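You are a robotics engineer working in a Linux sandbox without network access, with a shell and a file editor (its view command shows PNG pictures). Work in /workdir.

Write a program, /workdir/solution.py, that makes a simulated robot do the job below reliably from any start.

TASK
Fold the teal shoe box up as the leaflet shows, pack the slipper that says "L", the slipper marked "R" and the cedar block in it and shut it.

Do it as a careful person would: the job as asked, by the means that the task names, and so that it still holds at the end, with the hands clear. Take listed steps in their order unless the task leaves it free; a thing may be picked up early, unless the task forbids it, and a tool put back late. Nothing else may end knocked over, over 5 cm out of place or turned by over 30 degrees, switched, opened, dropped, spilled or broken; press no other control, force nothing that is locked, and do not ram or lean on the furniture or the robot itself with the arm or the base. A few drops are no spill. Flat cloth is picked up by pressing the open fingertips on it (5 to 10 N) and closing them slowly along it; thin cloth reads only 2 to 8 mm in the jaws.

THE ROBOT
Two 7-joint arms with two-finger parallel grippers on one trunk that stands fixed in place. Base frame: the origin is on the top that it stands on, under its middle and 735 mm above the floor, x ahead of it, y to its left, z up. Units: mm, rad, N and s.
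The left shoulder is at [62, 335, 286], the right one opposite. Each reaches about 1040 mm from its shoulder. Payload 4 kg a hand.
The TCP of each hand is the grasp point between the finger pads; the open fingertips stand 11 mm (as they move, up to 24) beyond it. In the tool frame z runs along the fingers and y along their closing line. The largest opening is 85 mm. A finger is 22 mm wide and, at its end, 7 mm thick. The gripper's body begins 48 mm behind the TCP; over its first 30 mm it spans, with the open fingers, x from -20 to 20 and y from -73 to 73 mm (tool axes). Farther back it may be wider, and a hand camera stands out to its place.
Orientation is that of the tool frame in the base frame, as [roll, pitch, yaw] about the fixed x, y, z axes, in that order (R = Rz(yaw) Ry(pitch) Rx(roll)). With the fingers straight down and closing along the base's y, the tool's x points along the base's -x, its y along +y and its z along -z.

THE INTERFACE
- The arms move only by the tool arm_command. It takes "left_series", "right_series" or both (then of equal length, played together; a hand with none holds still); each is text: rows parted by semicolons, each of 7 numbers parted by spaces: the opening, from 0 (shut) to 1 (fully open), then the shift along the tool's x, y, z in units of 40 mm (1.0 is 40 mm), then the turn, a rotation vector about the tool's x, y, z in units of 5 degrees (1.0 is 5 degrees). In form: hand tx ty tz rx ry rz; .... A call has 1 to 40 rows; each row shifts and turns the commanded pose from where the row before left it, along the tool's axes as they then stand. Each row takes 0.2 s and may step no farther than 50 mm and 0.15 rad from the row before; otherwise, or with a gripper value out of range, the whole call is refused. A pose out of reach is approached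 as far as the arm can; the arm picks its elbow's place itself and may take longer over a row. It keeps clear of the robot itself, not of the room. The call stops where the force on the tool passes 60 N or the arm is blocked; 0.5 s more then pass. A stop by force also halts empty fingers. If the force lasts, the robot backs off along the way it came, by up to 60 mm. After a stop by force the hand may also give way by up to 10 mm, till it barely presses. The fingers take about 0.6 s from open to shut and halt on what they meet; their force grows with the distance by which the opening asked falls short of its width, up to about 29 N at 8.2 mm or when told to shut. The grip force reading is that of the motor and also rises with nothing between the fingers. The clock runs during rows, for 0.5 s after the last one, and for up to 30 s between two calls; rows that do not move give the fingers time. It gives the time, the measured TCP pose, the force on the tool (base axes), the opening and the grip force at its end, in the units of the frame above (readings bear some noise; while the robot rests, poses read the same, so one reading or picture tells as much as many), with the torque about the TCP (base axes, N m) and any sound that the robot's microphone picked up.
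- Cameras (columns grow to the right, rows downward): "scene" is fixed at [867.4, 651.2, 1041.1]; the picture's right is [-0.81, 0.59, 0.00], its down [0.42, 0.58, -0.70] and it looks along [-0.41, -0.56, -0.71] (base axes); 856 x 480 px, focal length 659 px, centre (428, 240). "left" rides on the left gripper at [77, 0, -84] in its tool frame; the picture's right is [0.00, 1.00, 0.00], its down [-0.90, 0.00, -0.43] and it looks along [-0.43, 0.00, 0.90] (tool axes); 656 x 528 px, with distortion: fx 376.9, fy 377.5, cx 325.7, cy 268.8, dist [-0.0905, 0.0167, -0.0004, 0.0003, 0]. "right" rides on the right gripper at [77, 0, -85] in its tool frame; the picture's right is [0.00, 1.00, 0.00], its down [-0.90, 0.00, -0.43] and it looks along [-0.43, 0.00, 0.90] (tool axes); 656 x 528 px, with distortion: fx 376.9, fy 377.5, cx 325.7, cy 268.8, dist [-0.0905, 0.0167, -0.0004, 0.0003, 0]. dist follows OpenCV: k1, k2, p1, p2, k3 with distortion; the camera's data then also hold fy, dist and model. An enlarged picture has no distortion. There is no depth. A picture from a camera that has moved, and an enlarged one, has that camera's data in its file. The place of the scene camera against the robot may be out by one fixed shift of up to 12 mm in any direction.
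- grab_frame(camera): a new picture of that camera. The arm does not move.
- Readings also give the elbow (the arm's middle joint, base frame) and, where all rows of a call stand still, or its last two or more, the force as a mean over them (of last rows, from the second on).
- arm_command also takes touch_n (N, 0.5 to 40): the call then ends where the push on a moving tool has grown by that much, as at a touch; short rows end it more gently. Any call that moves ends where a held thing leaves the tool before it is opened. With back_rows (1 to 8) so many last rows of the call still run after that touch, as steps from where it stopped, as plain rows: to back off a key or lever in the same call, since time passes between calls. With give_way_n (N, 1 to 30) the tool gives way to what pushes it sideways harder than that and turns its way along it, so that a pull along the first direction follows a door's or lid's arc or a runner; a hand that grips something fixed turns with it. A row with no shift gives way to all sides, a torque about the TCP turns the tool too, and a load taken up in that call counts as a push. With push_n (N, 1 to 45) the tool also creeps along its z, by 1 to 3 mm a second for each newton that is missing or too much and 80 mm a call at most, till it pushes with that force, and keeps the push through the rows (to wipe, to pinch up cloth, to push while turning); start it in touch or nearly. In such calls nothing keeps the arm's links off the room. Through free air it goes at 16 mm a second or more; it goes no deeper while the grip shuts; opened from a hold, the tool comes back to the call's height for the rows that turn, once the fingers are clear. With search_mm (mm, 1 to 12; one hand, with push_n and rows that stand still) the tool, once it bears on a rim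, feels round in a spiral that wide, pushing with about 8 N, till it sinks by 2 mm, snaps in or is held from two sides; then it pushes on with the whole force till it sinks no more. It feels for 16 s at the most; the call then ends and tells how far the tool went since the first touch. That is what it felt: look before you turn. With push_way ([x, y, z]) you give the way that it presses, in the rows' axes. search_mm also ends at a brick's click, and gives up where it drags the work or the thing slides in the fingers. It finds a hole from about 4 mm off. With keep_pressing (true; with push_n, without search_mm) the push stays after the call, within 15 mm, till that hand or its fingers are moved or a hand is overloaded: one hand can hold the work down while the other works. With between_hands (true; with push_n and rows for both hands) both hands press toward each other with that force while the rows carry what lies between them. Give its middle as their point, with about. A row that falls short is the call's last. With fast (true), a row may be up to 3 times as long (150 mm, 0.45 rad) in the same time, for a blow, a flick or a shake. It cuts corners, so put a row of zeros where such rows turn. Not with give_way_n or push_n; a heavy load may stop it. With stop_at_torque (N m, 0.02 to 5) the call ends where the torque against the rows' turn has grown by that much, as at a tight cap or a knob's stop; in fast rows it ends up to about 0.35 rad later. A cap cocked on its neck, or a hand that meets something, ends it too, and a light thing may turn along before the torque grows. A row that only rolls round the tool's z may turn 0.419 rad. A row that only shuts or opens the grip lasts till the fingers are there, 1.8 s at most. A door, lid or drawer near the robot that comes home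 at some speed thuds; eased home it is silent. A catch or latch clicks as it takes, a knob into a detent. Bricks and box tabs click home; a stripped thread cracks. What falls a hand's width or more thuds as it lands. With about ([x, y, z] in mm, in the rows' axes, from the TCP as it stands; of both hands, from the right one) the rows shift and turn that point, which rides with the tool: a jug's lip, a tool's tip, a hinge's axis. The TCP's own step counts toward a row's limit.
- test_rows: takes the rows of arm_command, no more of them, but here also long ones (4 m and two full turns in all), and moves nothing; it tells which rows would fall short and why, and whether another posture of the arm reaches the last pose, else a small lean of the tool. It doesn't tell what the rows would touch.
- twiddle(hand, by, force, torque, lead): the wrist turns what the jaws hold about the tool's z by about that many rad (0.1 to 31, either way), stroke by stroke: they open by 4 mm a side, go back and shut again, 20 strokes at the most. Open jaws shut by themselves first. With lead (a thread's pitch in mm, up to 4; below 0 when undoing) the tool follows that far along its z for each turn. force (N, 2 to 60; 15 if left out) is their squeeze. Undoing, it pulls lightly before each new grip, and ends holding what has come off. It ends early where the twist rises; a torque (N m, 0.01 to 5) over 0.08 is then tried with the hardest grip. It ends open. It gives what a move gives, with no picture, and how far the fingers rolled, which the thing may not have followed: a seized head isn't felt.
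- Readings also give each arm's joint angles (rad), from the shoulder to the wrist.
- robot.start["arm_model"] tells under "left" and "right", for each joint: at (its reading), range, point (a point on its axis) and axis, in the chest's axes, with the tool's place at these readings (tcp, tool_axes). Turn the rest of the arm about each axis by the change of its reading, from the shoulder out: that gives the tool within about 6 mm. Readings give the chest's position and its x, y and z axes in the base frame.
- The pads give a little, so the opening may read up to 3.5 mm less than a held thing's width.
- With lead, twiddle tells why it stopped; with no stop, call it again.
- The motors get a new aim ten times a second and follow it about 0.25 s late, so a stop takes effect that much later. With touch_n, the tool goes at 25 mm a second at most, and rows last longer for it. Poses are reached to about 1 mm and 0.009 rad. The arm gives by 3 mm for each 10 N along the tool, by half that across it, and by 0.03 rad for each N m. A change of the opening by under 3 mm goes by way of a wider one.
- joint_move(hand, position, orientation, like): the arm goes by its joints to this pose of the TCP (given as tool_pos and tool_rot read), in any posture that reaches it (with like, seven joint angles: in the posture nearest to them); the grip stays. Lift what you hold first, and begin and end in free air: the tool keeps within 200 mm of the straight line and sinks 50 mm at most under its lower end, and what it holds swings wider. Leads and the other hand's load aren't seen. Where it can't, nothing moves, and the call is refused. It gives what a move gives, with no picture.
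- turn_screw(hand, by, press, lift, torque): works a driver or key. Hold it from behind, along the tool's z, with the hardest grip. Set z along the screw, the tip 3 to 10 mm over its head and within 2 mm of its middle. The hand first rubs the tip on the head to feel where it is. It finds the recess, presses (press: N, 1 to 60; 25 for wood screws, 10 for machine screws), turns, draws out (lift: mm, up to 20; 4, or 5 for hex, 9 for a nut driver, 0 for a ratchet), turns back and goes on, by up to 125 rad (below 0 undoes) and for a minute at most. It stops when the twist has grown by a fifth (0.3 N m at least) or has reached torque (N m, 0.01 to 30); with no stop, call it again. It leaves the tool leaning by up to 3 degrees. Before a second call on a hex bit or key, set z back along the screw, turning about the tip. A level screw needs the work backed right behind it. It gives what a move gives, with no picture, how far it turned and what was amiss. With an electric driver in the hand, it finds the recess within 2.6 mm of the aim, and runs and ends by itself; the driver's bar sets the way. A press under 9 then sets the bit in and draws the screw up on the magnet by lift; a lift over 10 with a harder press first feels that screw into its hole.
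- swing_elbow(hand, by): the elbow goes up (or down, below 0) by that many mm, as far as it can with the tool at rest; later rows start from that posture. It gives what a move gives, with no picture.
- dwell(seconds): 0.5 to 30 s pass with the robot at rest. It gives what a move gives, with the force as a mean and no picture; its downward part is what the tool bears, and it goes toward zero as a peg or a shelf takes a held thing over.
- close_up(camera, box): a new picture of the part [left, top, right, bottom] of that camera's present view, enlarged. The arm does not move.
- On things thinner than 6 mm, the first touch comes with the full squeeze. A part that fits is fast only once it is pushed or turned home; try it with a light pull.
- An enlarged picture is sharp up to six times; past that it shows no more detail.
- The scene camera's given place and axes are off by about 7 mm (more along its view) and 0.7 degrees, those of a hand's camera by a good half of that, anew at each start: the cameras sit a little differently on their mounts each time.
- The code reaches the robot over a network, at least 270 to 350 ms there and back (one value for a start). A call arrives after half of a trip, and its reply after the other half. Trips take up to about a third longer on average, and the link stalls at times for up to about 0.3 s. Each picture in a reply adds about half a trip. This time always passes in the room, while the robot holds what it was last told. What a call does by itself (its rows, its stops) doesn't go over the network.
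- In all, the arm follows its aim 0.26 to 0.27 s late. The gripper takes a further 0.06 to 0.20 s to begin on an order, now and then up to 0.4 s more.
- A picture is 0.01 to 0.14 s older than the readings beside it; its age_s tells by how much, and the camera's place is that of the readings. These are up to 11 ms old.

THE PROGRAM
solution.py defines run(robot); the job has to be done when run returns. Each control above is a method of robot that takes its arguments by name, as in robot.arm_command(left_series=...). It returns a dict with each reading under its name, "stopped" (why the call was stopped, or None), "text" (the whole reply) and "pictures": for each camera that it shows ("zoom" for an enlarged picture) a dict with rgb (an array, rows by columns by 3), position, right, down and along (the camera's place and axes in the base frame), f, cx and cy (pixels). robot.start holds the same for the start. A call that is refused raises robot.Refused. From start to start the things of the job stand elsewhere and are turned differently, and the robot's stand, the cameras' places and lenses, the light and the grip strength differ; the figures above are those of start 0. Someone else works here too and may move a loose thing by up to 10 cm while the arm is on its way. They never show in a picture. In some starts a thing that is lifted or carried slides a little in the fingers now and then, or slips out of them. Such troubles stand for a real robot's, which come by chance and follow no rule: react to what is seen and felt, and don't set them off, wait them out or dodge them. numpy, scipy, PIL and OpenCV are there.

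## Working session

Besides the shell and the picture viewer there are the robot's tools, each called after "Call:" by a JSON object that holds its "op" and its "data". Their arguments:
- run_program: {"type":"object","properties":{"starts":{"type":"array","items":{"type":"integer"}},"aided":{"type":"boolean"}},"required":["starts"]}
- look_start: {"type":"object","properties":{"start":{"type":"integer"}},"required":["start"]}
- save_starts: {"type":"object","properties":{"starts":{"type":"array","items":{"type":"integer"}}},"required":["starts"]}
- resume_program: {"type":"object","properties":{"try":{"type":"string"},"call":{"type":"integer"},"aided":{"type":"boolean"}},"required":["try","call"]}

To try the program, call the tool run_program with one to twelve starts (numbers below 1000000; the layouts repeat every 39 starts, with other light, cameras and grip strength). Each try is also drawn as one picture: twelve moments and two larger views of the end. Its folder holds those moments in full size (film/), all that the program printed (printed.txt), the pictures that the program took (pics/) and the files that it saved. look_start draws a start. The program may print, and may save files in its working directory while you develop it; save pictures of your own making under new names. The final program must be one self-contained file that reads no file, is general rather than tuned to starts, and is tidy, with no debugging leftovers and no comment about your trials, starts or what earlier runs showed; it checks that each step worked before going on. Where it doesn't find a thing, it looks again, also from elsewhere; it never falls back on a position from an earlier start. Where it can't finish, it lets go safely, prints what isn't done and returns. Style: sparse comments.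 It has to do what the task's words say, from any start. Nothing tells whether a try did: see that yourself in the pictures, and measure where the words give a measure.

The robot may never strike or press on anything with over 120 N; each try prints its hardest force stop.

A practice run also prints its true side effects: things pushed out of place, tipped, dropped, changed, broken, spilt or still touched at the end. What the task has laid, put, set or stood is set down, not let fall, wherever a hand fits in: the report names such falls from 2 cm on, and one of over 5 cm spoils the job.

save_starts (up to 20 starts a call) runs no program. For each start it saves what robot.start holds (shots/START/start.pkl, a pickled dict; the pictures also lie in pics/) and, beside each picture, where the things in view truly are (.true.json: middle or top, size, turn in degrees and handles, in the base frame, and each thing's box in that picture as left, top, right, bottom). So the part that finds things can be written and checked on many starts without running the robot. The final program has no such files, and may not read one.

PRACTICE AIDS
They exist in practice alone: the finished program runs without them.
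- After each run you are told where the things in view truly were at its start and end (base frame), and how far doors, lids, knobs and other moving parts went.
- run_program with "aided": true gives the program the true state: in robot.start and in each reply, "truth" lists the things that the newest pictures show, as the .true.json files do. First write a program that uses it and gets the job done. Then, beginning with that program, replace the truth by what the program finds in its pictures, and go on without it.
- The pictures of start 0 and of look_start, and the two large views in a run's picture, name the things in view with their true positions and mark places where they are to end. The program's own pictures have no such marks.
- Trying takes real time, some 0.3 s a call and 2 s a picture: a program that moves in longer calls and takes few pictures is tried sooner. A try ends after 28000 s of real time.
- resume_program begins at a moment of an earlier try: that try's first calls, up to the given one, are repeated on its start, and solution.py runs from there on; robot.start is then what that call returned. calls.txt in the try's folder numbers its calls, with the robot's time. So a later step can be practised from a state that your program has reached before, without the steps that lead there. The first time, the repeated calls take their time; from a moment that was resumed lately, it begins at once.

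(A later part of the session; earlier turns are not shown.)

```bash
cd /workdir && cat src/f_bench.py src/h_main.py
```

```text
# ---------------------------------------------------------------- the bench

THINGS = {'slipper L': SLIPPER, 'slipper R': SLIPPER, 'cedar block': BLOCK}
BOARD = 8.0


def looks(target, distance, bearings, leans):
    """Poses that put the target in the open part of the hand's picture."""
    sight = vec(77, 0, -85) + distance * vec(-sin(18), 0, cos(18))
    attitudes = {(side, lean): attitude(side, lean, side) for side in bearings for lean in leans}
    return Role({key: [[Pose(target - R @ sight, R, STROKE)]] for key, R in attitudes.items()})


def front_pinches(ys, low=34, gap=50):
    poses = {(y, camera): tip_at(vec(HALF_DEPTH, y, low), attitude(camera), gap) for y in ys for camera in (90, -90)}
    return Role({key: [[raised(pose, 150)], [pose]] for key, pose in poses.items()})


def oblong(x0, x1, y):
    return at_height(mirrored([(x1, y), (x0, y)]), 0)


class Bench:
    """What is known of the box, the things and the table, and the moves that all steps share."""

    def __init__(self, robot):
        self.rig = Rig(robot)
        self.eyes, self.planner = Eyes(self.rig), Planner(self.rig)
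        self.box, self.angles, self.fixed, self.views = None, {}, set(), []
        self.things, self.packed, self.board, self.edge = {}, {}, None, None

    def faces(self, angles=(), place=None):
        return (place or self.box)(outlines({**self.angles, **dict(angles)}))

    def fix(self, angles):
        self.angles.update(angles)
        self.fixed.update(angles)

    def card(self):
        return scatter(outlines(self.angles))

    def obstacles(self):
        points = [scatter(place(THINGS[name].faces)) for name, place in self.things.items()]
        points += [self.box(self.card())] if self.box else []
        return np.vstack([FIXTURES] + [np.c_[p, np.full(len(p), 8)] for p in points])

    def off_board(self, points):
        place, half = self.board
        return (np.abs(place.local(np.array(points))[:, :2]) - half).max(1).min()

    # Moving

    def enter(self, variants, place, hands=HANDS, busy=False, clear=False):
        obstacles = self.obstacles() if clear else FIXTURES
        if busy:
            obstacles = np.vstack([obstacles, self.rig.balls(other(hands[0]))])
        merit, choices = self.planner.cast(variants, place, obstacles, hands)
        self.planner.enter(choices if merit > -0.1 else None, place, self.obstacles(), busy)
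        return choices

    def stage(self, variants):
        """Brings the hands over the box and makes sure that it still stands where it did."""
        for _ in range(3):
            choices, before = self.enter(variants, self.box), self.box
            if self.in_place([self.eyes.view(choice.hand, self.box.c) for choice in choices]):
                return choices
            self.inspect()
            if self.box.apart(before) < 8:
                break
        return self.enter(variants, self.box)

    def do(self, choices, stroke, step=30, swing=0.13):
        stopped = self.rig.play({choice.hand: self.box(choice.strokes[stroke]) for choice in choices}, step, swing)
        if stopped:
            raise Failed(stopped)

    def lower(self, choices, stroke=1, above_all=HEIGHT + 15):
        """Runs a stroke that ends among things, feeling its way for the last part."""
        rig = self.rig
        paths = {c.hand: densify([rig.aim[c.hand]] + self.box(c.strokes[stroke]), 12, 0.1) for c in choices}
        free = min(sum(tip_of(pose)[2] > above_all for pose in path[:-1]) for path in paths.values())
        if free > 1:
            rig.play({hand: path[:free][::-3][::-1] for hand, path in paths.items()})
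        stopped = rig.play({hand: path[free:] for hand, path in paths.items()}, touch_n=8)
        if stopped and any(np.linalg.norm(rig.pose[hand].p - path[-1].p) > 5 for hand, path in paths.items()):
            raise Failed('a hand met something on its way down')

    def pinch(self, *hands):
        if self.rig.grip(0, *hands) < 1.2:
            raise Failed('the fingers missed the card')

    def release(self, hand, gap=45, height=150):
        self.rig.grip(gap, hand)
        self.rig.move(hand, raised(self.rig.aim[hand], height))

    def withdraw(self):
        """Sets down what the hands hold, lets go and takes them out of the work."""
        rig = self.rig
        for hand in HANDS:
            if rig.aim[hand].gap == 0 and rig.pose[hand].gap > 15:
                rig.move(hand, raised(rig.aim[hand], 4), touch_n=3, carrying=True)
            if rig.pose[hand].gap > 1:
                rig.grip(min(STROKE, rig.pose[hand].gap + 20), hand)
            out = drawn_back(rig.aim[hand], 50 if rig.tip(hand)[2] < 250 else 0)
            rig.move(hand, out, above(out, 170), step=20)

    def shift(self, places):
        """Slides the box through these places, by its front wall."""
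        choice, = self.stage([[self.hauling(places)]])
        path = [place(moved(choice.strokes[1][0], gap=0)) for place in places]
        self.lower([choice])
        self.pinch(choice.hand)
        self.rig.move(choice.hand, *path, step=20, swing=0.08, carrying=True)
        self.box = places[-1]
        self.release(choice.hand, 36)
        self.inspect()

    def hauling(self, places):
        role = front_pinches((35, -35), *((52, 36) if self.packed else (34, 50)))
        return Role({key: strokes + [[self.box.local(place(strokes[1][0])) for place in places]]
                     for key, strokes in role.items()})

    def feels_table(self, x):
        card = self.box(self.card())
        bare = [vec(x, y, 0) for y in sorted(range(-600, 600, 50), key=abs)]
        bare = [point for point in bare if min(cdist([point[:2]], card[:, :2]).min(), self.off_board([point])) > 45]
        role = Role({(point[1], camera): [[tip_at(point + EZ * z, attitude(camera))] for z in (120, 15, -5)]
                     for point in bare for camera in (90, -90)})
        if self.planner.cast([[role]], WORLD)[0] < 0:
            return False
        choice, = self.enter([[role]], WORLD)
        over, near, below = sum(choice.strokes, [])
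        self.rig.move(choice.hand, near)
        touched = self.rig.move(choice.hand, below, touch_n=5) or self.rig.force[choice.hand][2] > 5
        self.rig.move(choice.hand, over)
        return bool(touched)

    def feel_edge(self):
        """Feels how far ahead the table reaches, as far as that matters."""
        sure = int(self.box.c[0]) + 27
        x = next(filter(self.feels_table, range(440, sure, -26)), sure)
        for stride in (13, 6) * (x < 400):
            x += stride * self.feels_table(x + stride)
        self.edge = x - 7

    # Looking

    def look(self, hands, target, distance, bearings=range(0, 360, 45)):
        choice, = self.enter([[looks(target, distance, bearings, (0, 15, 30))]], WORLD, hands, clear=True)
        return self.eyes.view(choice.hand, target)

    def roam(self, hints):
        """Views from above: of the hinted points first, then of the whole table."""
        for target in [*hints, *(vec(280, y, 0) for y in (300, -300, 0, 550))]:
            try:
                yield self.look(HANDS, target, 420)
            except Failed:
                continue

    def find_blank(self):
        first = [self.eyes.view(camera, vec(300, self.rig.pose[camera].p[1], 0)) for camera in HANDS]
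        first.append(self.eyes.view('scene', vec(300, 0, 0)))
        for view in itertools.chain([None], self.roam([])):
            first += [view] if view else []
            (score, place), = spot(first, BLANK, 1, 8)
            if score > 0.3:
                break
        else:
            raise Failed('the blank is not to be seen')
        self.planner.widen(place.c[None], 450)
        views, middle = [], np.maximum(place(vec(-50, 0, 0)), (240, -np.inf, 0))
        for hand in HANDS:
            side = bearing(middle - self.rig.arm[hand].shoulder)
            for way in (-90, 90):
                views.append(self.look([hand], middle, 470, [side + way * k for k in (1, 0.7, 1.3, 0.4, 1.6)]))
        self.box, share = self.eyes.calibrate(views, spot(views, BLANK, 1, 8)[0][1])
        if share < 0.6:
            raise Failed('the blank does not look as the leaflet shows it')
        return first + views

    def sightings(self, view, shape, plane=TABLE, size=(450, 900)):
        """The places of all things of that shape that are plain to see in the view."""
        roughs = [rough for score, rough in spot([view], shape, 3, 3, plane, size) if score > 0.5]
        fits = [pinpoint([view], shape, self.grounded(rough) if plane is TABLE else rough) for rough in roughs]
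        return [place for place, share in fits if share > 0.55]

    def grounded(self, place):
        return place(Place(0, 0, 0, BOARD * (self.board is None or self.off_board([place.c]) < 0)))

    def find_things(self, glimpses=()):
        """Finds the things that are not packed yet; of two slippers, the L has the lesser letter."""
        glimpses = glimpses or [self.eyes.view('scene', self.box.c)]
        rough = sorted((hit for view in glimpses for shape in (SLIPPER, BLOCK) for hit in spot([view], shape, 1, 5)),
                       key=lambda hit: -hit[0])
        hints = []
        for point in [place.c for place in self.things.values()] + [place.c for score, place in rough if score > 0.5]:
            hints += [point] * all(np.linalg.norm(point - hint) > 120 for hint in hints)
        wanted, found = [name for name in THINGS if name not in self.packed], {}
        for view in self.roam(hints):
            for shape in (SLIPPER, BLOCK):
                for place in self.sightings(view, shape):
                    letter = place(np.array([(x, y, 5) for x in range(-68, -40) for y in range(-10, 11)]))
                    known = found.setdefault(shape.colour, [])
                    if not self.holds(place) and all(np.linalg.norm(place.c - seen.c) > 30 for _, seen in known):
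                        known.append((np.mean(view.sample(view.light, letter) > 0.6), place))
            names = {colour: [name for name in wanted if THINGS[name].colour == colour] for colour in ('black', 'cedar')}
            if all(len(found.get(colour, [])) >= len(names[colour]) for colour in names):
                self.things = {name: place for colour in found
                               for name, (_, place) in zip(names[colour], sorted(found[colour], key=lambda hit: hit[0]))}
                return
        raise Failed('not all things to be packed are to be seen')

    def find_stray(self, name):
        """Finds a thing that has fallen: onto the table, into the box, or across the top of a side wall."""
        shape, source = THINGS[name], self.things[name].c
        others = {**self.things, **{packed: self.box(place) for packed, place in self.packed.items()}}
        faces = [face for known, place in others.items() if known != name for face in place(THINGS[known].faces)]
        wall = self.box(Place(0, np.sign(self.box.local(source)[1]) * EAR_CREASE, 90, HEIGHT + 2))
        views = [self.look(HANDS, wall.c, 360, [wall.angle + b for b in bearings])
                 for bearings in ((0, -20, 20), (-90, -60, -120, 90), (180, 200, 160))]
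        views += itertools.islice(self.roam([source]), 1)
        views = [view.without(view.draw(faces)) for view in views]
        slopes = [wall(Place(0, 0, 0, 0, slope)) for slope in range(-70, 71, 10) if shape is SLIPPER]
        roughs = [(spot(views, shape, 1, 3, plane, (150, 150))[0][1], 5) for plane in slopes]
        roughs += [(self.grounded(rough), 3) for view in views
                   for _, rough in spot([view], shape, 1, 3, Place(*view.target[:2], 0), (200, 280))]
        roughs.sort(key=lambda hit: -support(views, shape.colour, hit[0](shape.faces)))
        fits = [pinpoint(views, shape, *hit) for hit in roughs[:4]]
        place, share = max(fits, key=lambda found: support(views, shape.colour, found[0](shape.faces)))
        if share < 0.4:
            raise Failed(f'the {name} is not to be seen')
        self.things[name] = place

    def holds(self, place):
        x, y, _ = np.abs(self.box.local(place.c))
        return self.angles.get('back', 0) > 80 and x < HALF_DEPTH and y < HALF_WIDTH

    def survey(self):
        self.find_things(self.find_blank())
        points = np.vstack([scatter(place(THINGS[name].faces)) for name, place in self.things.items()])
        middle, size, angle = cv2.minAreaRect(np.float32(points[:, :2]))
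        self.board = Place(*middle, angle), 0.62 * vec(*size)
        self.planner.widen(points, 115)

    def refined(self, views, place):
        names = [name for name in self.angles if name not in self.fixed]

        def model(values):
            return self.faces(zip(names, values[3:]), Place(*values[:3]))

        guess = vec(*place.c[:2], place.angle, *(self.angles[name] for name in names))
        values, share = fit(views, 'teal', model, guess, vec(8, 8, 3, *[4] * len(names)))
        return Place(*values[:3]), dict(zip(names, values[3:])), share

    def in_place(self, views):
        place, _, share = self.refined(views, self.box)
        return share > 0.5 and place.apart(self.box) < 12

    def contents(self, colour):
        """The area (mm²) of that colour seen within the box's rim at the last inspection."""
        rim = [self.box(oblong(-68, 68, 98) + HEIGHT * EZ)]
        return np.mean([(view.draw(rim) & view.open & view.masks[colour]).sum() * view.grain ** 2 for view in self.views])

    def sought(self, views):
        """The place near the known one where the box best covers what shows its colour."""
        def worth(values):
            return support(views, 'teal', Place(*values)(faces))

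        faces, found = outlines(self.angles), []
        for twist in (0, -35, 35):
            values = vec(*self.box.c[:2], self.box.angle + twist)
            for size in (40, 40, 40, 20, 20, 10, 10, 5, 5):
                values = max((values + size * vec(x, y, a / 3) for x, y, a in itertools.product((0, -1, 1), repeat=3)), key=worth)
            found.append(values)
        return Place(*max(found, key=worth))

    def inspect(self, doubts=()):
        """Looks at the box from both sides; of each doubt's sets of crease angles (the expected one first) it takes the likeliest."""
        tall = self.angles.get('back', 0) > 60
        target, leans = (vec(-40, 0, 110), (25, 15, 5)) if tall else (vec(0, 0, 20), (12, 4))
        for attempt in range(3):
            bearings = ((65, 80, 50, 35, 100) if tall else (105, 90, 120, 45, 20))[attempt:]
            self.enter([[looks(target, 435, [s * b for b in bearings], leans) for s in SIDES]], self.box, clear=True)
            views = [self.eyes.view(hand, self.box(target)) for hand in HANDS]
            for lost in (False, True):
                place = self.sought(views + [self.eyes.view('scene', self.box.c)]) if lost else self.box
                for options in list(doubts) * 2:
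                    worth = [support(views, 'teal', self.faces(option, place)) for option in options]
                    self.angles.update(options[0 if worth[0] > max(worth) - 150 else np.argmax(worth)])
                place, angles, share = self.refined(views, place)
                if share > 0.7 - 0.1 * attempt:
                    self.box, self.views = place, views
                    self.angles.update(angles)
                    return
        raise Failed('the box does not look as it should')


# ---------------------------------------------------------------- the job

def places_for(bench, step):
    """Places with room for the step, well spread, the handiest first."""
    def remoteness(values):
        x, y, angle = values
        return np.linalg.norm(vec(x - 345, y / 3, 2 * angle)) + 3 * max(0, x + 50 - bench.edge)

    card, given = bench.card(), []
    grid = sorted(itertools.product(range(285, 406, 10), range(-330, 200, 15), range(-30, 31, 5)), key=remoteness)
    for margin, values in itertools.product((10, 3, -8), grid):
        place = Place(*values)
        if all(place.apart(earlier) > 24 for earlier in given) and step.room(place, card) >= margin:
            given.append(place)
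            yield place


def make_room(bench, steps):
    """Slides the box, if need be, to a place that suits the first of the steps and as many after it as may be."""
    now, card = steps[0].merit(bench.box), bench.card()
    if now >= FAIR:
        return
    best, way = (now + 0.03, 0), None
    for place in itertools.islice(places_for(bench, steps[0]), 60):
        score = (min(steps[0].merit(place), GOOD), 0)
        if score[0] == GOOD:
            score = (GOOD, len(list(itertools.takewhile(lambda step: step.merit(place) >= FAIR + 0.03, steps[1:]))))
        if score > best:
            vias = (place, Place(*place.c[:2], bench.box.angle), Place(*bench.box.c[:2], place.angle))
            ways = [[a.toward(b, t) for a, b in ((bench.box, via), (via, place)) if a is not b for t in (0.25, 0.5, 0.75, 1)]
                    for via in vias]
            ways.sort(key=lambda way: -min(15, *(bench.off_board(stop(card[card[:, 2] < 45])) for stop in way)))
            if bench.planner.cast([[bench.hauling(ways[0])]], bench.box)[0] > 0:
                best, way = score, ways[0]
        if best == (GOOD, len(steps) - 1):
            break
    if way:
        bench.shift(way)


def carry_out(bench, steps, movable=True):
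    """Works the steps off the list, each till it is seen to be done."""
    while steps:
        step = steps[0]
        while not step.done():
            if step.tried == step.tries:
                raise Failed(f'{step.tries} attempts have failed')
            try:
                if movable:
                    make_room(bench, steps)
                step.act()
            except Failed as trouble:
                print(f'{step.name}: {trouble}')
                bench.withdraw()
            step.tried += 1
            step.review()
        steps.remove(step)


def run(robot):
    bench = Bench(robot)
    front = [Turn(bench), FrontWall(bench)]
    tray = [BackEars(bench), *(FrontEar(bench, s) for s in SIDES), InnerWalls(bench),
            *(OuterWall(bench, s) for s in SIDES), Walls(bench)]
    lid = [*(Pack(bench, name) for name in THINGS), Flap(bench), Shut(bench)]
    try:
        bench.survey()
        carry_out(bench, front, movable=False)
        bench.feel_edge()
        carry_out(bench, tray)
        bench.fix({'back': 86, **rolled(*SIDES)})
        bench.inspect()
        carry_out(bench, lid)
        print('The box is folded, packed and shut.')
    except (Failed, robot.Refused) as trouble:
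        left = dict.fromkeys(step.name for step in front + tray + lid)
        print(f'Stopped, as {trouble}. Not done: {", ".join(left)}.')
        with suppress(robot.Refused):
            bench.withdraw()
```

```bash
cd /workdir && sed -n 1,420p src/g_steps.py
```

```text
# ---------------------------------------------------------------- the steps

FLAT_GROUND = scatter([oblong(-150, 150, 205), oblong(-85, 85, 275), oblong(-20, 20, 295), oblong(-365, -150, 165)])
CREASED_GROUND = scatter([oblong(-80, 80, 186), oblong(-20, 20, 208), oblong(-365, -80, 165)])
GENTLY = 7.5
BACK_CREASE, HINGE = vec(-HALF_DEPTH, 0, CARD / 2), vec(-80, 0, 74.3)


def face(point, out, flip=0, lean=0):
    """Shut fingers that stand beyond the point, at the bearing out, and touch it with their flat side."""
    return tip_at(point + turn(EZ, out) @ EX * 11 + EZ * 6.5 * abs(sin(lean)), attitude(out + flip, lean, 0))


def edge_arc(crease, length, angles, lap, bite=3):
    """Where fingers go that follow a panel's edge, biting into it and reaching below it by lap."""
    return [(crease + (length - bite) * cos(a) + 1.5 * sin(a), length * sin(a) - lap) for a in angles]


def back_arc(crease, radius, angles):
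    """Where fingers go that push on a panel's outer side."""
    return [(crease + radius * cos(a) + 1.5 * sin(a), 1.5 + radius * sin(a) - 1.5 * cos(a)) for a in angles]


def lid_axes(rise):
    """Along the lid and out of its inner side, when it has risen so far from lying behind the box."""
    return vec(-cos(rise), 0, sin(rise)), vec(sin(rise), 0, cos(rise))


def holding_down(x, y):
    poses = {(camera, lean): tip_at(vec(x, y + np.sign(y) * abs(lean), 9 + 11 * abs(sin(lean))), attitude(camera, lean, camera))
             for lean in (0, 15, -15, 28, -28) for camera in range(0, 360, 45 if lean else 90)}
    return Role({key: [[raised(pose, 150)], [pose]] for key, pose in poses.items()})


def either(name, angles):
    return [{name: angle} for angle in angles]


def rolled(*sides):
    return {(name, s): 90 for name in ('outer', 'top', 'inner', 'front ear', 'back ear') for s in sides}


def side_doubts(s, outers, bends, reversed_too=False):
    """The bend of a side wall's double crease gathers in one of its two lines."""
    return [{('outer', s): outer, ('top', s): top, ('inner', s): bend - top}
            for outer in outers for bend in bends for top in (0.9 * bend, 0.1 * bend, -35)[:2 + reversed_too]]


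class Step:
    """A part of the job. Its phases list the roles it needs, ground is the room it takes, rests must be over the table."""
    name, rests, ground, tries = '', oblong(30, 30, 0), FLAT_GROUND, 4

    def __init__(self, bench, side=0):
        self.bench, self.rig, self.side, self.tried = bench, bench.rig, side, 0

    def angle(self, name):
        return self.bench.angles.get(name, 0)

    def room(self, place, card):
        bench, ground = self.bench, place(self.ground)
        solid = place(np.vstack([self.ground[self.ground[:, 0] > -140], card[card[:, 2] > 20]]))
        return min(bench.edge - place(self.rests)[:, 0].max(), bench.off_board(ground),
                   clearance(np.c_[solid, np.full(len(solid), 10)], FIXTURES),
                   ground[:, 1].min() - bench.planner.span[0], bench.planner.span[1] - ground[:, 1].max())

    def merit(self, place):
        room = self.room(place, self.bench.card())
        merit = 1 if room >= 0 else room / 100
        for variants in self.needs(place):
            if merit > -0.2:
                merit = min(merit, self.bench.planner.cast(variants, place)[0])
        return merit

    def needs(self, place):
        return self.phases

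    def doubts(self):
        return []

    def review(self):
        self.bench.inspect(self.doubts())


class Turn(Step):
    """Turns the flat blank under the fingertips till its front wall points away from the robot."""
    name, tries, MIDDLE, RADIUS = 'turning the blank', 8, vec(-75, 0, 0), 310

    def places(self):
        """The blank is first drawn in so far that, as it turns, it reaches no farther out than it does now."""
        bench, box = self.bench, self.bench.box
        middle, farthest = box(self.MIDDLE), box(bench.card())[:, 0].max()
        x = max(200, farthest - self.RADIUS)
        pivot = max((vec(x, y, 0) for y in range(-300, 301, 20)),
                    key=lambda point: min(bench.off_board([point]) - self.RADIUS, 30) - abs(point[1]) / 10)
        angles = box.angle - np.linspace(0, np.clip(wrap(box.angle), -90, 90), 19)
        return [Place(*pivot[:2], angle)(Place(*-self.MIDDLE)) for angle in angles]

    def act(self):
        bench, rig, places = self.bench, self.rig, self.places()
        poses = [tip_at(self.MIDDLE + 9 * EZ, attitude(camera), 75) for camera in range(0, 360, 45)]
        role = Role({k: [[raised(pose, 150)], [pose], [bench.box.local(place(pose)) for place in places]]
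                     for k, pose in enumerate(poses)})
        choice, = bench.stage([[role]])
        bench.lower([choice], above_all=45)
        rig.push(choice.hand, -EZ, 10)
        pressing = bench.box.local(rig.aim[choice.hand])
        rig.push(choice.hand, -EZ, 10, densify([place(pressing) for place in [bench.box] + places], 10, 0.1))
        rig.move(choice.hand, raised(rig.aim[choice.hand], 150))

    def review(self):
        self.bench.find_blank()

    def done(self):
        return abs(wrap(self.bench.box.angle)) < (20 if self.tried else 45)


class FrontWall(Step):
    name = 'front wall'

    @cached_property
    def phases(self):
        def prying(s):
            def at(y, points, flip):
                return [face(vec(x, s * y, z), 0, flip) for x, z in points]

            return Role({flip: [
                at(-30, [(154, 150)], flip), at(-30, [(154, 6)], flip), at(-30, [(156, 38), (156, 6)], flip),
                at(-30, edge_arc(74, 73, (62, 72, 82, 65), 13, 0) + [(132, 45)], flip)
                + at(45, [(136, 40)] + edge_arc(74, 73, (45, 60, 75), 13, 0) + back_arc(74, 60, (90, 110, 130)), flip),
                at(45, back_arc(74, 52, (145, 155, 165, 172)), flip),
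                at(45, back_arc(74, 52, (150, 120, 95, 70)) + [(100, 150)], flip)] for flip in (0, 180)})

        return [[[prying(s), holding_down(-30, -62 * s)] for s in SIDES]]

    def act(self):
        bench, rig = self.bench, self.rig
        worker, holder = bench.stage(self.phases[0])
        bench.lower([worker, holder], above_all=45)
        rig.push(holder.hand, -EZ, 30, keep=True)
        if self.angle('front') < 13:
            self.pry(worker.hand, 0, 40, 0.5 if self.tried % 2 else 2.5, 12)
            bench.do([worker], 2, 12)
        self.pry(worker.hand, np.clip(self.angle('front'), 15, 52), 56, 13, 5)
        bench.do([worker], 3, 7)
        bench.do([worker], 4, 4)
        rig.move(worker.hand, moved(rig.aim[worker.hand], -EZ * np.clip(rig.tip(worker.hand)[2] - 11.5, 0, 10)), step=2)
        bench.do([worker], 5, 20)
        rig.move(holder.hand, raised(rig.aim[holder.hand], 150))

    def pry(self, hand, start, end, lap, newtons):
        """Presses against the wall's edge and lifts it by friction."""
        def edge(angle):
            return HEIGHT * (out * (cos(angle) - 1) + EZ * sin(angle))

        rig, out = self.rig, self.bench.box.R[:, 0]
        rig.move(hand, raised(moved(rig.aim[hand], edge(start)), edge(start)[2] - lap), step=4)
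        rig.push(hand, -out, newtons)
        rig.push(hand, -out, newtons, [moved(rig.aim[hand], edge(a) - edge(start)) for a in np.arange(start, end, 1.5)])

    def doubts(self):
        return [either('front', range(0, 100, 8))] + [either(('front ear', s), range(-60, 20, 10)) for s in SIDES]

    def done(self):
        return self.angle('front') > 87 - 2 * self.tried


class Paired(Step):
    """A step for both sides at once, whose forces cancel; for one side alone the other hand holds the box."""

    @cached_property
    def phases(self):
        return [[[self.role(s) for s in SIDES]]]

    def act(self):
        bench = self.bench
        left = [s for s in SIDES if not self.side_done(s)]
        choices = bench.stage(self.phases[0] if left[1:] else [[self.role(left[0]), front_pinches([-35 * left[0]], 14)]])
        workers, holders = choices[:len(left)], choices[len(left):]
        for holder in holders:
            bench.lower([holder])
            bench.pinch(holder.hand)
        bench.lower(workers, above_all=45)
        for stroke, step in enumerate(self.speeds, 2):
            bench.do(workers, stroke, step)
        for holder in holders:
            bench.release(holder.hand)

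    def done(self):
        return all(self.side_done(s) for s in SIDES)


class BackEars(Paired):
    name, speeds = 'back ears', (3, 15, 5, 7, 25)

    def role(self, s):
        strokes = [[(184, 150)], [(184, 5)],
                   [(184, -2), (171, -2)] + edge_arc(101, 70, (8, 16, 24, 32, 38), 1.5, 0), [(179, 30), (179, 1)],
                   [(171, 1)] + edge_arc(102, 70, (18, 26, 34, 42), 11, 0),
                   back_arc(105, 46, (68, 90, 115, 135, 150, 165, 172)), back_arc(105, 46, (150, 120, 85)) + [(125, 150)]]
        return Role({lean: [[face(vec(-104, s * y, z), 90 * s, 0, lean) for y, z in stroke] for stroke in strokes]
                     for lean in (0, 12, 22)})

    def doubts(self):
        return [either(('back ear', s), range(88, -1, -11)) for s in SIDES]

    def side_done(self, s):
        return self.angle(('back ear', s)) > 70


class FrontEar(Step):
    name = 'front ears'

    @cached_property
    def phases(self):
        s = self.side

        def on(camera, angles, z=28):
            return [tip_at(vec(HALF_DEPTH, EAR_CREASE * s, z) + 45 * vec(-sin(a), s * cos(a), 0)
                           + vec(cos(a), s * sin(a), 0) * (1.5 + 12 * (abs(cos(a)) + abs(sin(a)))), attitude(camera))
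                    for a in angles]

        sweeping = Role({camera: [on(camera, [-80], 150), on(camera, [-80]), on(camera, (-55, -30, 0, 30, 60, 90, 120, 145, 168)),
                                  on(camera, (145, 115, 80)) + on(camera, [80], 150)] for camera in (90 * s, 0, 180)})
        return [[[sweeping, front_pinches([-70 * s], 11)]]]

    def act(self):
        bench = self.bench
        worker, holder = bench.stage(self.phases[0])
        bench.lower([worker, holder])
        bench.pinch(holder.hand)
        if bench.edge - self.rig.tip(holder.hand)[0] > 15:
            self.rig.push(holder.hand, -EZ, 20, keep=True)
        bench.do([worker], 2, 10)
        bench.do([worker], 3, 20)
        bench.release(holder.hand, 50)

    def doubts(self):
        return [either(('front ear', self.side), (87, 60, 45, 30, 15, 0, -20, -40))]

    def done(self):
        return self.angle(('front ear', self.side)) > 72


class InnerWalls(Paired):
    name, rests, speeds = 'inner side walls', oblong(20, 20, 280), (4, 3, 15, 6, 10, 20)

    def role(self, s):
        rising = [(HALF_WIDTH + 76.5 * cos(outer) + 75.5 * cos(outer + bend), 76.5 * sin(outer) + 75.5 * sin(outer + bend) - 9.5)
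                  for outer, bend in ((0, 25), (8, 33), (13, 42), (14, 55), (12, 70), (5, 85))]
        strokes = [[(270, 150)], [(270, 5)], [(269, -2), (257, -2)], edge_arc(186, 74, range(0, 43, 7), 1.5),
                   [(257, 36), (265, 15), (265, 2)], [(256, 2)] + rising,
                   edge_arc(184, 54, (110, 130, 145, 160, 172), 0), [(140, 30), (165, 55), (200, 60), (200, 150)]]
        return Role({flip: [[face(vec(0, s * y, z), 90 * s, flip) for y, z in stroke] for stroke in strokes] for flip in (0, 180)})

    def doubts(self):
        return [side_doubts(s, [0], range(90, -1, -10)) for s in SIDES]

    def side_done(self, s):
        return self.angle(('top', s)) + self.angle(('inner', s)) > 72


class OuterWall(Step):
    """Bends an outer side wall up just so far that a finger fits under it."""
    name, ground, bent = 'outer side walls', CREASED_GROUND, False

    @cached_property
    def phases(self):
        s = self.side

        def strokes(camera):
            def at(a, gap=0):
                R = attitude(camera, -a / 4, 90 * s)
                return Pose(vec(0, s * (HALF_WIDTH + 74.5 * cos(a)), 1.5 + HEIGHT * sin(a)) - R[:, 2] * 66, R, gap)

            return [[raised(at(0, 60), 160)], [at(0, 60)], [at(a) for a in range(0, 45, 11)], [at(30), at(16)],
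                    [raised(at(16, 60), 160)]]

        return [[[Role({camera: strokes(camera) for camera in (0, 180)}), holding_down(-10, -25 * s)]]]

    def act(self):
        bench, rig = self.bench, self.rig
        worker, holder = bench.stage(self.phases[0])
        bench.lower([worker, holder])
        rig.push(holder.hand, -EZ, 20, keep=True)
        bench.pinch(worker.hand)
        bench.do([worker], 2, 6)
        bench.pinch(worker.hand)
        self.bent, bench.angles['outer', self.side] = True, 15
        bench.do([worker], 3, 10)
        rig.grip(60, worker.hand)
        bench.do([worker], 4)
        bench.do([holder], 0)

    def doubts(self):
        return [side_doubts(self.side, [15] if self.bent else [0, 8], (80, 90, 68))]

    def done(self):
        return self.bent


def on_side(s, y, z, tilt, gap, lean=15):
    """A hand astride a side wall, placed by the tip of its outer finger."""
    R = attitude(0, tilt, 90 * s) @ turn(EY, -lean)
    return tip_at(vec(0, s * y, z), R, gap, (0, np.sign(R[1, 1] * s) * gap / 2, 0))


class Walls(Step):
    """Raises the back wall by its ears, then rolls each side wall over the ears till its tabs click home."""
    name, rests, ground, tries = 'back and side walls', oblong(-18, -18, 60), CREASED_GROUND, 6

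    @staticmethod
    def lifting(s, stops):
        """Each swing goes a little too far and comes back, so that one grip alone can hold the wall."""
        def strokes(camera, lean):
            found = []
            for start, end in zip(stops, stops[1:]):
                R = attitude(camera, min(lean, 64 - end / 3) + start - end, 0)
                grasp = Pose(BACK_CREASE + turn(EY, start) @ vec(-42, EAR_CREASE * s, 48) - 10 * R[:, 2], R, 0)
                found += [[moved(grasp, gap=24 if found else 40)],
                          [swung(grasp, BACK_CREASE, a - start) for a in (*np.linspace(start, min(end + 5, stops[-1]), 6), end)]]
            return [[raised(found[0][0], 190)]] + found

        return Role({way: strokes(*way) for way in ((0, 20), (0, 13), (0, 28), (180, 36), (180, 44), (180, 52))}, [hand_at(s)])

    def raising(self):
        start, sides = self.angle('back'), sorted(SIDES, key=lambda s: self.angle(('outer', s)))
        if start > 35:
            return [[self.lifting(sides[0], (start, 91))]]
        return [[self.lifting(s, np.linspace(start, 91, 4)) for s in sides]]

    @staticmethod
    def rolling(s, start=0):
        def strokes(ahead):
            def at(y, z, tilt, gap, lean=ahead):
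                return on_side(s, y, z, tilt, gap, lean)

            arc = [(108 + 65 * cos(a) + 2 * sin(a), 65 * sin(a) - 4 + a / 18 + ahead / 8, 41) for a in np.linspace(max(20, start), 90, 8)]
            y, z, _ = arc[0]
            return [[at(y + 56, 140, 30, 85)], [at(y + 52, z + 51, 33, 85), at(y + 22, z - 13, 40, 85)],
                    [at(y + 5, z - 13, 40, 85)] + [at(*values, 85) for values in arc],
                    [at(110, 66, 40, 77), at(110, 64, 38, 70), at(110, 62, 36, 62), at(110, 62, 35, 56)]
                    + [at(110, 54, 25, 54), at(110, 45, 12, 52), at(110, 36, 0, 50, 12), at(115, 23, -8, 48, 15)],
                    [at(115 - 5 * t, 23 - 6 * t, 8 * t - 8, 48 - 42 * t, 15) for t in np.linspace(0, 1, 13)] + [at(105, 17, 0, 0, 15)]]

        return Role({ahead: strokes(ahead) for ahead in (0, 10, 18)}, [hand_at(s)])

    @cached_property
    def phases(self):
        return [self.raising(), [[self.rolling(1)]], [[self.rolling(-1)]]]

    def room(self, place, card):
        """The lid must not lie under the robot's feet, which would hold it down."""
        return min(super().room(place, card), cdist(place(card)[:, :2], FEET).min() - FOOT_RADIUS + 6)

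    def loose(self):
        return [s for s in SIDES if ('outer', s) not in self.bench.fixed]

    def standing(self):
        return [s for s in SIDES if self.angle(('outer', s)) > 80 and self.angle(('top', s)) + self.angle(('inner', s)) > 165]

    def act(self):
        bench, rig, standing = self.bench, self.rig, self.standing()
        if standing:
            sides = [s for s in standing if s in self.loose()] or standing
            s = sides[self.tried % len(sides)]
            holder, = bench.stage([[Role({0: [[on_side(s, 123, z, 0, 36)] for z in (160, 24)]}, [hand_at(s)])]])
            bench.lower([holder])
        else:
            s = -self.raise_back()
            self.roll(s)
        self.seat(s, 4 if standing[1:] else 2)
        if not standing[1:]:
            rig.push(hand_at(s), -EZ, 15, keep=True)
            if not standing:
                self.leave_ear(hand_at(-s))
            heard = rig.clicks
            self.roll(-s)
            self.seat(-s, heard + 2)
        rig.grip(40, *HANDS)
        rig.play({hand: [above(rig.aim[hand], 170)] for hand in HANDS})

    def raise_back(self):
        """Between swings the hands take turns to grip anew; returns the side on which the wall is left held up."""
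        bench, rig = self.bench, self.rig
        holder, *helpers = choices = bench.stage(self.raising())
        bench.lower(choices, above_all=HEIGHT + 35)
        bench.pinch(*(choice.hand for choice in choices))
        bench.do(choices, 2, 30, 0.06)
        for stroke in range(3, len(holder.strokes), 2):
            for choice in choices:
                rig.grip(24, choice.hand)
                bench.do([choice], stroke)
                bench.pinch(choice.hand)
            bench.do(choices, stroke + 1, 30, 0.06)
        for helper in helpers:
            self.leave_ear(helper.hand)
        rig.push(holder.hand, -EZ, 15, keep=True)
        bench.angles['back'] = 88
        return SIDES[HANDS.index(holder.hand)]

    def back_is_up(self, hand):
        """Ears that turn in the fingers leave the wall low and draw the box forward."""
        bench = self.bench
        view = bench.eyes.view(hand, bench.box.c)
        worth = [view.support('teal', [face + 0.85 * lag * bench.box.R[:, 0] for face in bench.faces({'back': 88 - lag})])
                 for lag in (0, 25, 50, 85)]
        return worth[0] > max(worth) - 500

    def leave_ear(self, hand):
        self.rig.grip(35, hand)
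        out = moved(drawn_back(self.rig.aim[hand], 65), 30 * EZ)
        self.rig.move(hand, out, above(out, 170))

    def roll(self, s):
        bench, rig, hand = self.bench, self.rig, hand_at(s)
        choice, = bench.enter([[self.rolling(s, self.angle(('outer', s)))]], bench.box, [hand], busy=True)
        if not self.standing() and not self.back_is_up(hand):
            raise Failed('the back wall has not come up')
        bench.lower([choice])
        for stroke, step in enumerate((6, 5, 3), 2):
```

```bash
cd /workdir && sed -n 420,800p src/g_steps.py
```

```text
        for stroke, step in enumerate((6, 5, 3), 2):
            bench.do([choice], stroke, step, 0.07)
        if not 7 < rig.pose[hand].gap < 36:
            raise Failed('the side wall did not fold over the ears')
        bench.angles.update(rolled(s))

    def cinch(self, s):
        """The tabs drag on the bottom of the box; rocking the shut hand outward lifts them along."""
        def at(y, z, tilt, gap=0):
            return self.bench.box(on_side(s, y, z, tilt, gap))

        rig, hand = self.rig, hand_at(s)
        rock = [at(107, 18, -7), *(at(109 + 2 * t, 17, 15 * t - 7) for t in np.linspace(0, 1, 10))]
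        rig.move(hand, *[at(105, 17, 0)] * 3, step=3)
        for _ in range(4):
            if rig.pose[hand].gap > 11.5:
                rig.move(hand, *[at(111, 19, -7, rig.pose[hand].gap + 6)] * 2, *rock, *[at(105, 17, 0)] * 3, step=3, swing=0.07)

    def seat(self, s, clicks):
        """Bears on the wall with the palm while the fingers guide its tabs over their slots."""
        def at(z, gap):
            return self.bench.box(on_side(s, 105 + gap / 2, z, 0, gap))

        rig, hand = self.rig, hand_at(s)
        for low in (-4, 3, -5):
            self.cinch(s)
            rig.move(hand, *[at(18, 14)] * 2, *[at(16, 9)] * 3, step=3)
            rig.move(hand, *[at(low, 9)] * 2, step=2)
            for gap in (12.5, 9, 5, 14, 18):
                if rig.clicks < clicks:
                    rig.move(hand, *[at(low, gap)] * 3)
            if rig.clicks >= clicks:
                self.bench.fix(rolled(s))
                break
        rig.move(hand, at(-6, GENTLY), at(12, GENTLY), step=4)

    def doubts(self):
        sides = [[rolled(s)] + side_doubts(s, range(8, 90, 10), range(60, 160, 15), True) for s in self.loose()]
        return [either('back', range(85, 0, -6))] + lid_doubts(range(-12, 13, 6)) + sides

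    def done(self):
        return len(self.standing()) == 2 and self.angle('back') > 75 and (self.rig.clicks >= 4 or self.tried > 4)


def side_pinches(s):
    return Role({(x, camera): [[tip_at(vec(x, 105 * s, z), attitude(camera), 36)] for z in (160, 54)]
                 for x in (20, 45) for camera in (0, 180)}, [hand_at(s)])


def lid_doubts(lids=range(-75, 30, 6)):
    return [[{'lid': lid, 'flap': flap} for lid in lids for flap in (0, 30, 60)], either('flap', range(-10, 75, 7)),
            *(either(('wing', s), (0, -15, 15, 30, 45, 60)) for s in SIDES)]


class Pack(Step):
    """Lays a thing in the box: the slippers head to toe in two rows, the block on the heel of the one at the back."""
    rests, ground, tries = oblong(42, 42, 0), scatter([oblong(-100, 100, 165)]), 7

    def __init__(self, bench, name):
        super().__init__(bench)
        self.name, self.shape = name, THINGS[name]
        self.before, self.laid, self.astray = 0, None, False
        self.area = 3000 if self.shape is SLIPPER else 700

    def hold(self):
        """Where to grip, and the width there. A slipper is taken by its strap, unless that hangs down into the box."""
        if self.shape is BLOCK:
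            return vec(0, 0, 4), 30
        strap = self.bench.things[self.name](Place(34, 0, 0))
        return (vec(-20, 0, -3), 38) if self.bench.holds(strap) and strap.R[2, 0] < -0.3 else (vec(34, 0, 4), 61)

    def spots(self):
        """Where in the box the thing may lie, and how far the hand rolls to fit in beside it."""
        if not self.bench.packed:
            return [Place(-31, 0, a, 10) for a in (90, -90)], 18
        first = min(self.bench.packed.values(), key=lambda place: place.c[0])
        toe = np.sign(sin(first.angle))
        if self.shape is BLOCK:
            return [Place(-24, -42 * toe, a, 11) for a in (90, -90)], 12
        x, roll = (25, -14) if first.c[0] < 0 else (-31, 18)
        return [Place(x, 0, -90 * toe, 10)], roll

    def role(self, place):
        source, (spots, roll), (hold, width), role = self.bench.things[self.name], self.spots(), self.hold(), Role()
        for lean, camera, (k, goal) in itertools.product((0, 15, -15, 28, -28), (0, 180), enumerate(spots)):
            grasp = tip_at(hold + 11 * vec(-sin(lean), 0, abs(sin(lean))), attitude(camera, lean, 0), width)
            R, level = turn(EY, roll) @ goal.R, turn(EY, 8) @ goal.R @ grasp.R
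            pick = place.local(source(moved(grasp, gap=width + 24 - 6 * self.astray)))
            put = Pose(R @ grasp.p + goal.c, R @ grasp.R, 0)
            out, along = pick.p[:2]
            lifted = moved(pick, EZ * (58 if abs(along) > 240 else 100), 0)
            beside = tip_at(vec(max(out, 35), np.clip(along, -270, 270) if out > -10 else 270 * np.sign(along), 108), level)
            across = [tip_at(vec(8, y, 108), level) for y in (np.clip(along, -170, 170), put.p[1])]
            role[lean, camera, k] = [[drawn_back(pick, 150, STROKE)], [pick], [lifted], blend(lifted, beside, 2) + across,
                                     [raised(put, 105), moved(put, -8 * EZ)], [drawn_back(put, 60), raised(drawn_back(put, 60), 170)]]
        return role

    def needs(self, place):
        return [[[self.role(place)]]]

    def act(self):
        bench, rig = self.bench, self.rig
        self.before, self.laid = bench.contents(self.shape.colour), None
        choice = self.pick()
        hand, (lift, carry, put, leave) = choice.hand, bench.box(choice.strokes[2:])
        stopped = rig.move(hand, *lift, *carry, step=30, carrying=True)
        if not stopped and (self.tried > 1 or self.over_box(hand)):
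            rig.move(hand, *put, step=10, touch_n=3, carrying=True)
        self.astray = rig.pose[hand].gap < 10
        if self.astray:
            raise Failed('it slipped out of the fingers')
        if stopped or rig.tip(hand)[2] > HEIGHT - 12:
            rig.move(hand, above(rig.aim[hand], 108), *([] if stopped else carry[::-1]), *lift, step=30, carrying=True)
            raise Failed(stopped or 'it does not go into the box')
        rig.grip(min(STROKE, rig.pose[hand].gap + 9), hand)
        rig.move(hand, *(moved(pose, gap=rig.aim[hand].gap) for pose in leave))
        self.laid = self.spots()[0][choice.key[2]]

    def over_box(self, hand):
        view = self.bench.eyes.view(hand, self.bench.box.c)
        beside = view.without(view.masks['black'] | view.masks[self.shape.colour]).open > 0
        return (view.draw(self.bench.faces()) != view.masks['teal'])[beside].sum() <= 0.1 * beside.sum()

    def pick(self):
        bench, rig, shape = self.bench, self.rig, self.shape
        choice, = bench.enter(self.needs(bench.box)[0], bench.box)
        hand, known = choice.hand, bench.things[self.name]
        if not self.astray:
            seen = bench.sightings(bench.eyes.view(hand, known.c), shape, known, (150, 150))
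            seen += [place(Place(0, 0, 180)) for place in seen if shape is BLOCK]
            if not seen or min(map(known.apart, seen)) > 40:
                raise Failed('it is not where it was')
            known = bench.things[self.name] = min(seen, key=known.apart)
            choice = choice._replace(strokes=self.role(bench.box)[choice.key][:3] + choice.strokes[3:])
        bench.lower([choice], above_all=120 if self.astray else 60)
        if bench.eyes.view(hand, known.c).support(shape.colour, known(shape.faces)) <= 0 and self.tried < 3:
            rig.move(hand, *bench.box(choice.strokes[0]))
            raise Failed('it is not between the fingers')
        if not -18 < rig.grip(0, hand) - self.hold()[1] < 12:
            raise Failed('the fingers missed it')
        return choice

    def review(self):
        bench = self.bench
        bench.inspect()
        if not self.laid or bench.contents(self.shape.colour) < self.before + self.area:
            self.laid = self.seek()
        if self.laid:
            bench.packed[self.name] = self.laid
            del bench.things[self.name]

    def seek(self):
        """Finds the thing anew; gives its place in the box if it lies there out of the way of the wings and the flap."""
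        bench = self.bench
        self.astray = self.astray or bool(self.laid)
        if not self.astray:
            with suppress(Failed):
                return bench.find_things()
        self.astray = True
        bench.find_stray(self.name)
        place = bench.things[self.name]
        points = bench.box.local(np.vstack(place(self.shape.faces)))
        x, y, z = points[points[:, 2] > 12].T
        if bench.holds(place) and z.max() < HEIGHT - 5 and (self.tried > 3 or x.max() < 66 and np.abs(y).max() < 94):
            return Place(*bench.box.local(place.c)[:2], place.angle - bench.box.angle)
        return None

    def done(self):
        return self.name in self.bench.packed


class LidStep(Step):
    rests, ground = oblong(50, 50, 0), scatter([oblong(-90, 90, 125)])

    @property
    def rise(self):
        return self.angle('back') + self.angle('lid')


class Flap(LidStep):
    """Bends the tuck flap over and leaves the lid standing upright."""
    name = 'tuck flap'

    def needs(self, place):
        rise, bend = self.rise, self.angle('flap')
        low, high = min(rise, 64), min(100 + max(0, 80 - rise) * (0.25 + 0.5 * self.tried), 120)
        over = 70 + 6 * self.tried if bend < 24 else 10 if bend > 46 else bend

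        def bending(s):
            def at(rise, lean, camera, gap=0, far=58):
                R = attitude(camera, lean, 0)
                return Pose(HINGE + LID_DEPTH * lid_axes(rise)[0] + 40 * s * EY - far * R[:, 2], R, gap)

            def strokes(lean, camera):
                def arc(a, b):
                    return [at(*values, camera) for values in np.linspace(a, b, 6)]

                grasp = at(rise - 0.12 * (90 - rise - bend + lean), lean, camera, STROKE)
                bent, upright = (low, over + low - 90), (high, high - 55)
                return [[drawn_back(grasp, 70)], [grasp], arc((rise, lean), bent), arc(bent, upright) + arc(upright, (88, 33)),
                        [at(88, 33, camera, 40, 120)]]

            along = max(rise + bend - 90, -15)
            return Role({(lean, camera): strokes(lean, camera) for lean in (along, max(along, 0)) for camera in (90 * s, -90 * s)})

        return [[[bending(s), side_pinches(-s)] for s in SIDES]]

    def act(self):
        bench = self.bench
        worker, holder = bench.stage(self.needs(bench.box)[0])
        bench.lower([holder])
        self.rig.grip(GENTLY, holder.hand)
        bench.do([worker], 1, 20)
        bench.pinch(worker.hand)
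        bench.do([worker], 2, 20, 0.1)
        bench.do([worker], 3, 15, 0.1)
        self.rig.grip(40, worker.hand)
        bench.do([worker], 4)
        bench.angles.update({'lid': 0, 'flap': 33})
        bench.release(holder.hand, 36, 160)

    def doubts(self):
        return lid_doubts()

    def done(self):
        return 74 < self.rise < 100 and 22 < self.angle('flap') < 48


class Shut(LidStep):
    """Steers the wings into the box, then the flap, and presses the lid home."""
    name, AJAR = 'shutting the lid', 135

    def steering(self, s, rise):
        def at(rise, bend, gap=0):
            along, inward = lid_axes(rise)
            wing = s * EY * cos(bend) + inward * sin(bend)
            z, x = -(along * cos(13) + wing * sin(13)), wing * cos(13) - along * sin(13)
            return Pose(HINGE + s * WING_CREASE * EY + 113 * along + 51 * wing - 12 * z, np.array([x, np.cross(z, x), z]).T, gap)

        bend = self.angle(('wing', s))
        grasp, end = at(rise, bend, 50), at(self.AJAR, 91)
        out = drawn_back(end, 30).p
        leave = [Pose(out + vec(0, s * y, z), turn(EY, a) @ end.R, 16) for y, z, a in ((0, 0, -6), (80, 10, -15), (80, 110, -45))]
        return Role({0: [[drawn_back(grasp, 50)], [grasp], [at(rise, a) for a in np.linspace(bend, 94, 6)],
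                         [at(a, 94) for a in np.linspace(rise, self.AJAR, 8)] + [end], leave]})

    @staticmethod
    def tucking(s, ajar, flap):
        def strokes(lean, camera):
            def at(rise, bend, far=40):
                along, inward = lid_axes(rise)
                point = HINGE + 25 * s * EY + along * (LID_DEPTH + far * cos(bend) + 1.5 * sin(bend))
                return tip_at(point + inward * (far * sin(bend) - 1.5 * cos(bend)), R, 60, (0, np.sign(R[0, 1]) * 30, 0))

            R = attitude(camera, lean, 0)
            end, top = at(164, 110, 34), tip_at(vec(42, 0, 160), attitude(camera))
            return [[raised(at(ajar, flap), 260)], [at(ajar, flap + 3)],
                    [at(*values) for values in np.linspace((ajar + 2, flap), (145, 118), 6)] + [at(152, 118), at(158, 118, 37), end],
                    [moved(end, vec(12, 0, 5), STROKE), moved(end, vec(20, 0, 75), STROKE), moved(top, gap=STROKE)] + [top] * 4
                    + [raised(top, 125)], [raised(top, 95)]]

        return Role({(lean, camera): strokes(lean, camera) for lean in (20, 12) for camera in (90 * s, -90 * s)})

    @staticmethod
    def backing(s):
        role = Role()
        for side, lean, camera in itertools.product((0, 20, -20, 32, -32), (-10, 0), (90, -90)):
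            R = turn(EX, -side) @ attitude(camera, lean, 0)
            pose = tip_at(vec(-108, 25 * s + 20 * R[1, 2], 55), R)
            role[side, lean, camera] = [[raised(pose, 220)], [pose], [moved(pose, 18 * EX)], [pose, raised(pose, 200)]]
        return role

    @staticmethod
    def firming(x, y, over):
        return Role({(lean, camera): [[tip_at(vec(x, y, z), attitude(camera, lean, bearing((x, y))))] for z in (170, over)]
                     for lean in (0, 8) for camera in (0, 90, -90)})

    def tucks(self, ajar=AJAR, flap=33):
        return [[self.tucking(s, ajar, flap), self.backing(s)] for s in SIDES]

    @cached_property
    def phases(self):
        return [[[self.steering(s, 85) for s in SIDES]], self.tucks()]

    def act(self):
        bench = self.bench
        if self.rise < 115:
            self.tuck(*self.steer())
        elif self.rise < 160:
            choices = bench.stage(self.tucks(min(self.rise, 145), min(self.angle('flap'), 50)))
            bench.do(choices, 1, 15)
            self.tuck(*choices)
        else:
            self.firm([self.firming(42, 0, 125)])
        self.firm([self.firming(0, 104 * s, 90) for s in SIDES])

    def steer(self):
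        """Brings the wings between the side walls; then the hands change over, one by one, to tuck the flap."""
        bench, tucks = self.bench, self.phases[1]
        wings = bench.stage([[self.steering(s, self.rise) for s in SIDES]])
        bench.do(wings, 1, 20)
        bench.pinch(*HANDS)
        bench.do(wings, 2, 15, 0.12)
        bench.do(wings, 3, 10, 0.06)
        bench.angles.update(self.state(self.AJAR, 33, 90))
        casts = [bench.planner.cast([roles], bench.box, hands=[wing.hand]) for roles, wing in zip(tucks, wings)]
        choices = max(casts, key=lambda cast: cast[0])[1]
        if not choices:
            raise Failed('the flap is out of reach')
        for choice in choices:
            self.rig.grip(16, choice.hand)
            bench.do([wing for wing in wings if wing.hand == choice.hand], 4)
            bench.planner.enter([choice], bench.box, bench.obstacles(), busy=True)
            bench.do([choice], 1, 15)
        return choices

    def tuck(self, tucker, backer):
        bench = self.bench
        bench.do([backer], 2, 8)
        bench.do([tucker], 2, 5)
        bench.do([tucker], 3, 15)
        self.press(tucker.hand, bench.box(tucker.strokes[4][0]))
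        bench.angles.update(self.state(179, 88, 90))
        self.rig.move(tucker.hand, raised(self.rig.aim[tucker.hand], 200))
        bench.do([backer], 3)

    def firm(self, roles):
        for choice in self.bench.enter([roles], self.bench.box):
            self.bench.do([choice], 1)
            self.press(choice.hand, self.rig.aim[choice.hand])
            self.bench.do([choice], 0)

    def press(self, hand, over):
        self.rig.move(hand, raised(over, HEIGHT - 1), step=4, touch_n=12)
        if self.rig.tip(hand)[2] > HEIGHT + 12:
            raise Failed('the lid does not go down')
        self.rig.push(hand, -EZ, 15)
        self.rig.move(hand, over)

    def state(self, rise, flap, wings):
        return {'lid': rise - self.angle('back'), 'flap': flap, ('wing', 1): wings, ('wing', -1): wings}

    def doubts(self):
        return [[self.state(rise, flap, wings) for rise in range(179, 40, -6) for flap in (88, 60, 33) for wings in (90, 45)],
                either('flap', range(88, 0, -12)), *(either(('wing', s), range(90, -1, -15)) for s in SIDES)]

    def done(self):
        return self.rise > 168 and min(self.angle(name) for name in ('flap', ('wing', 1), ('wing', -1))) > 75
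```

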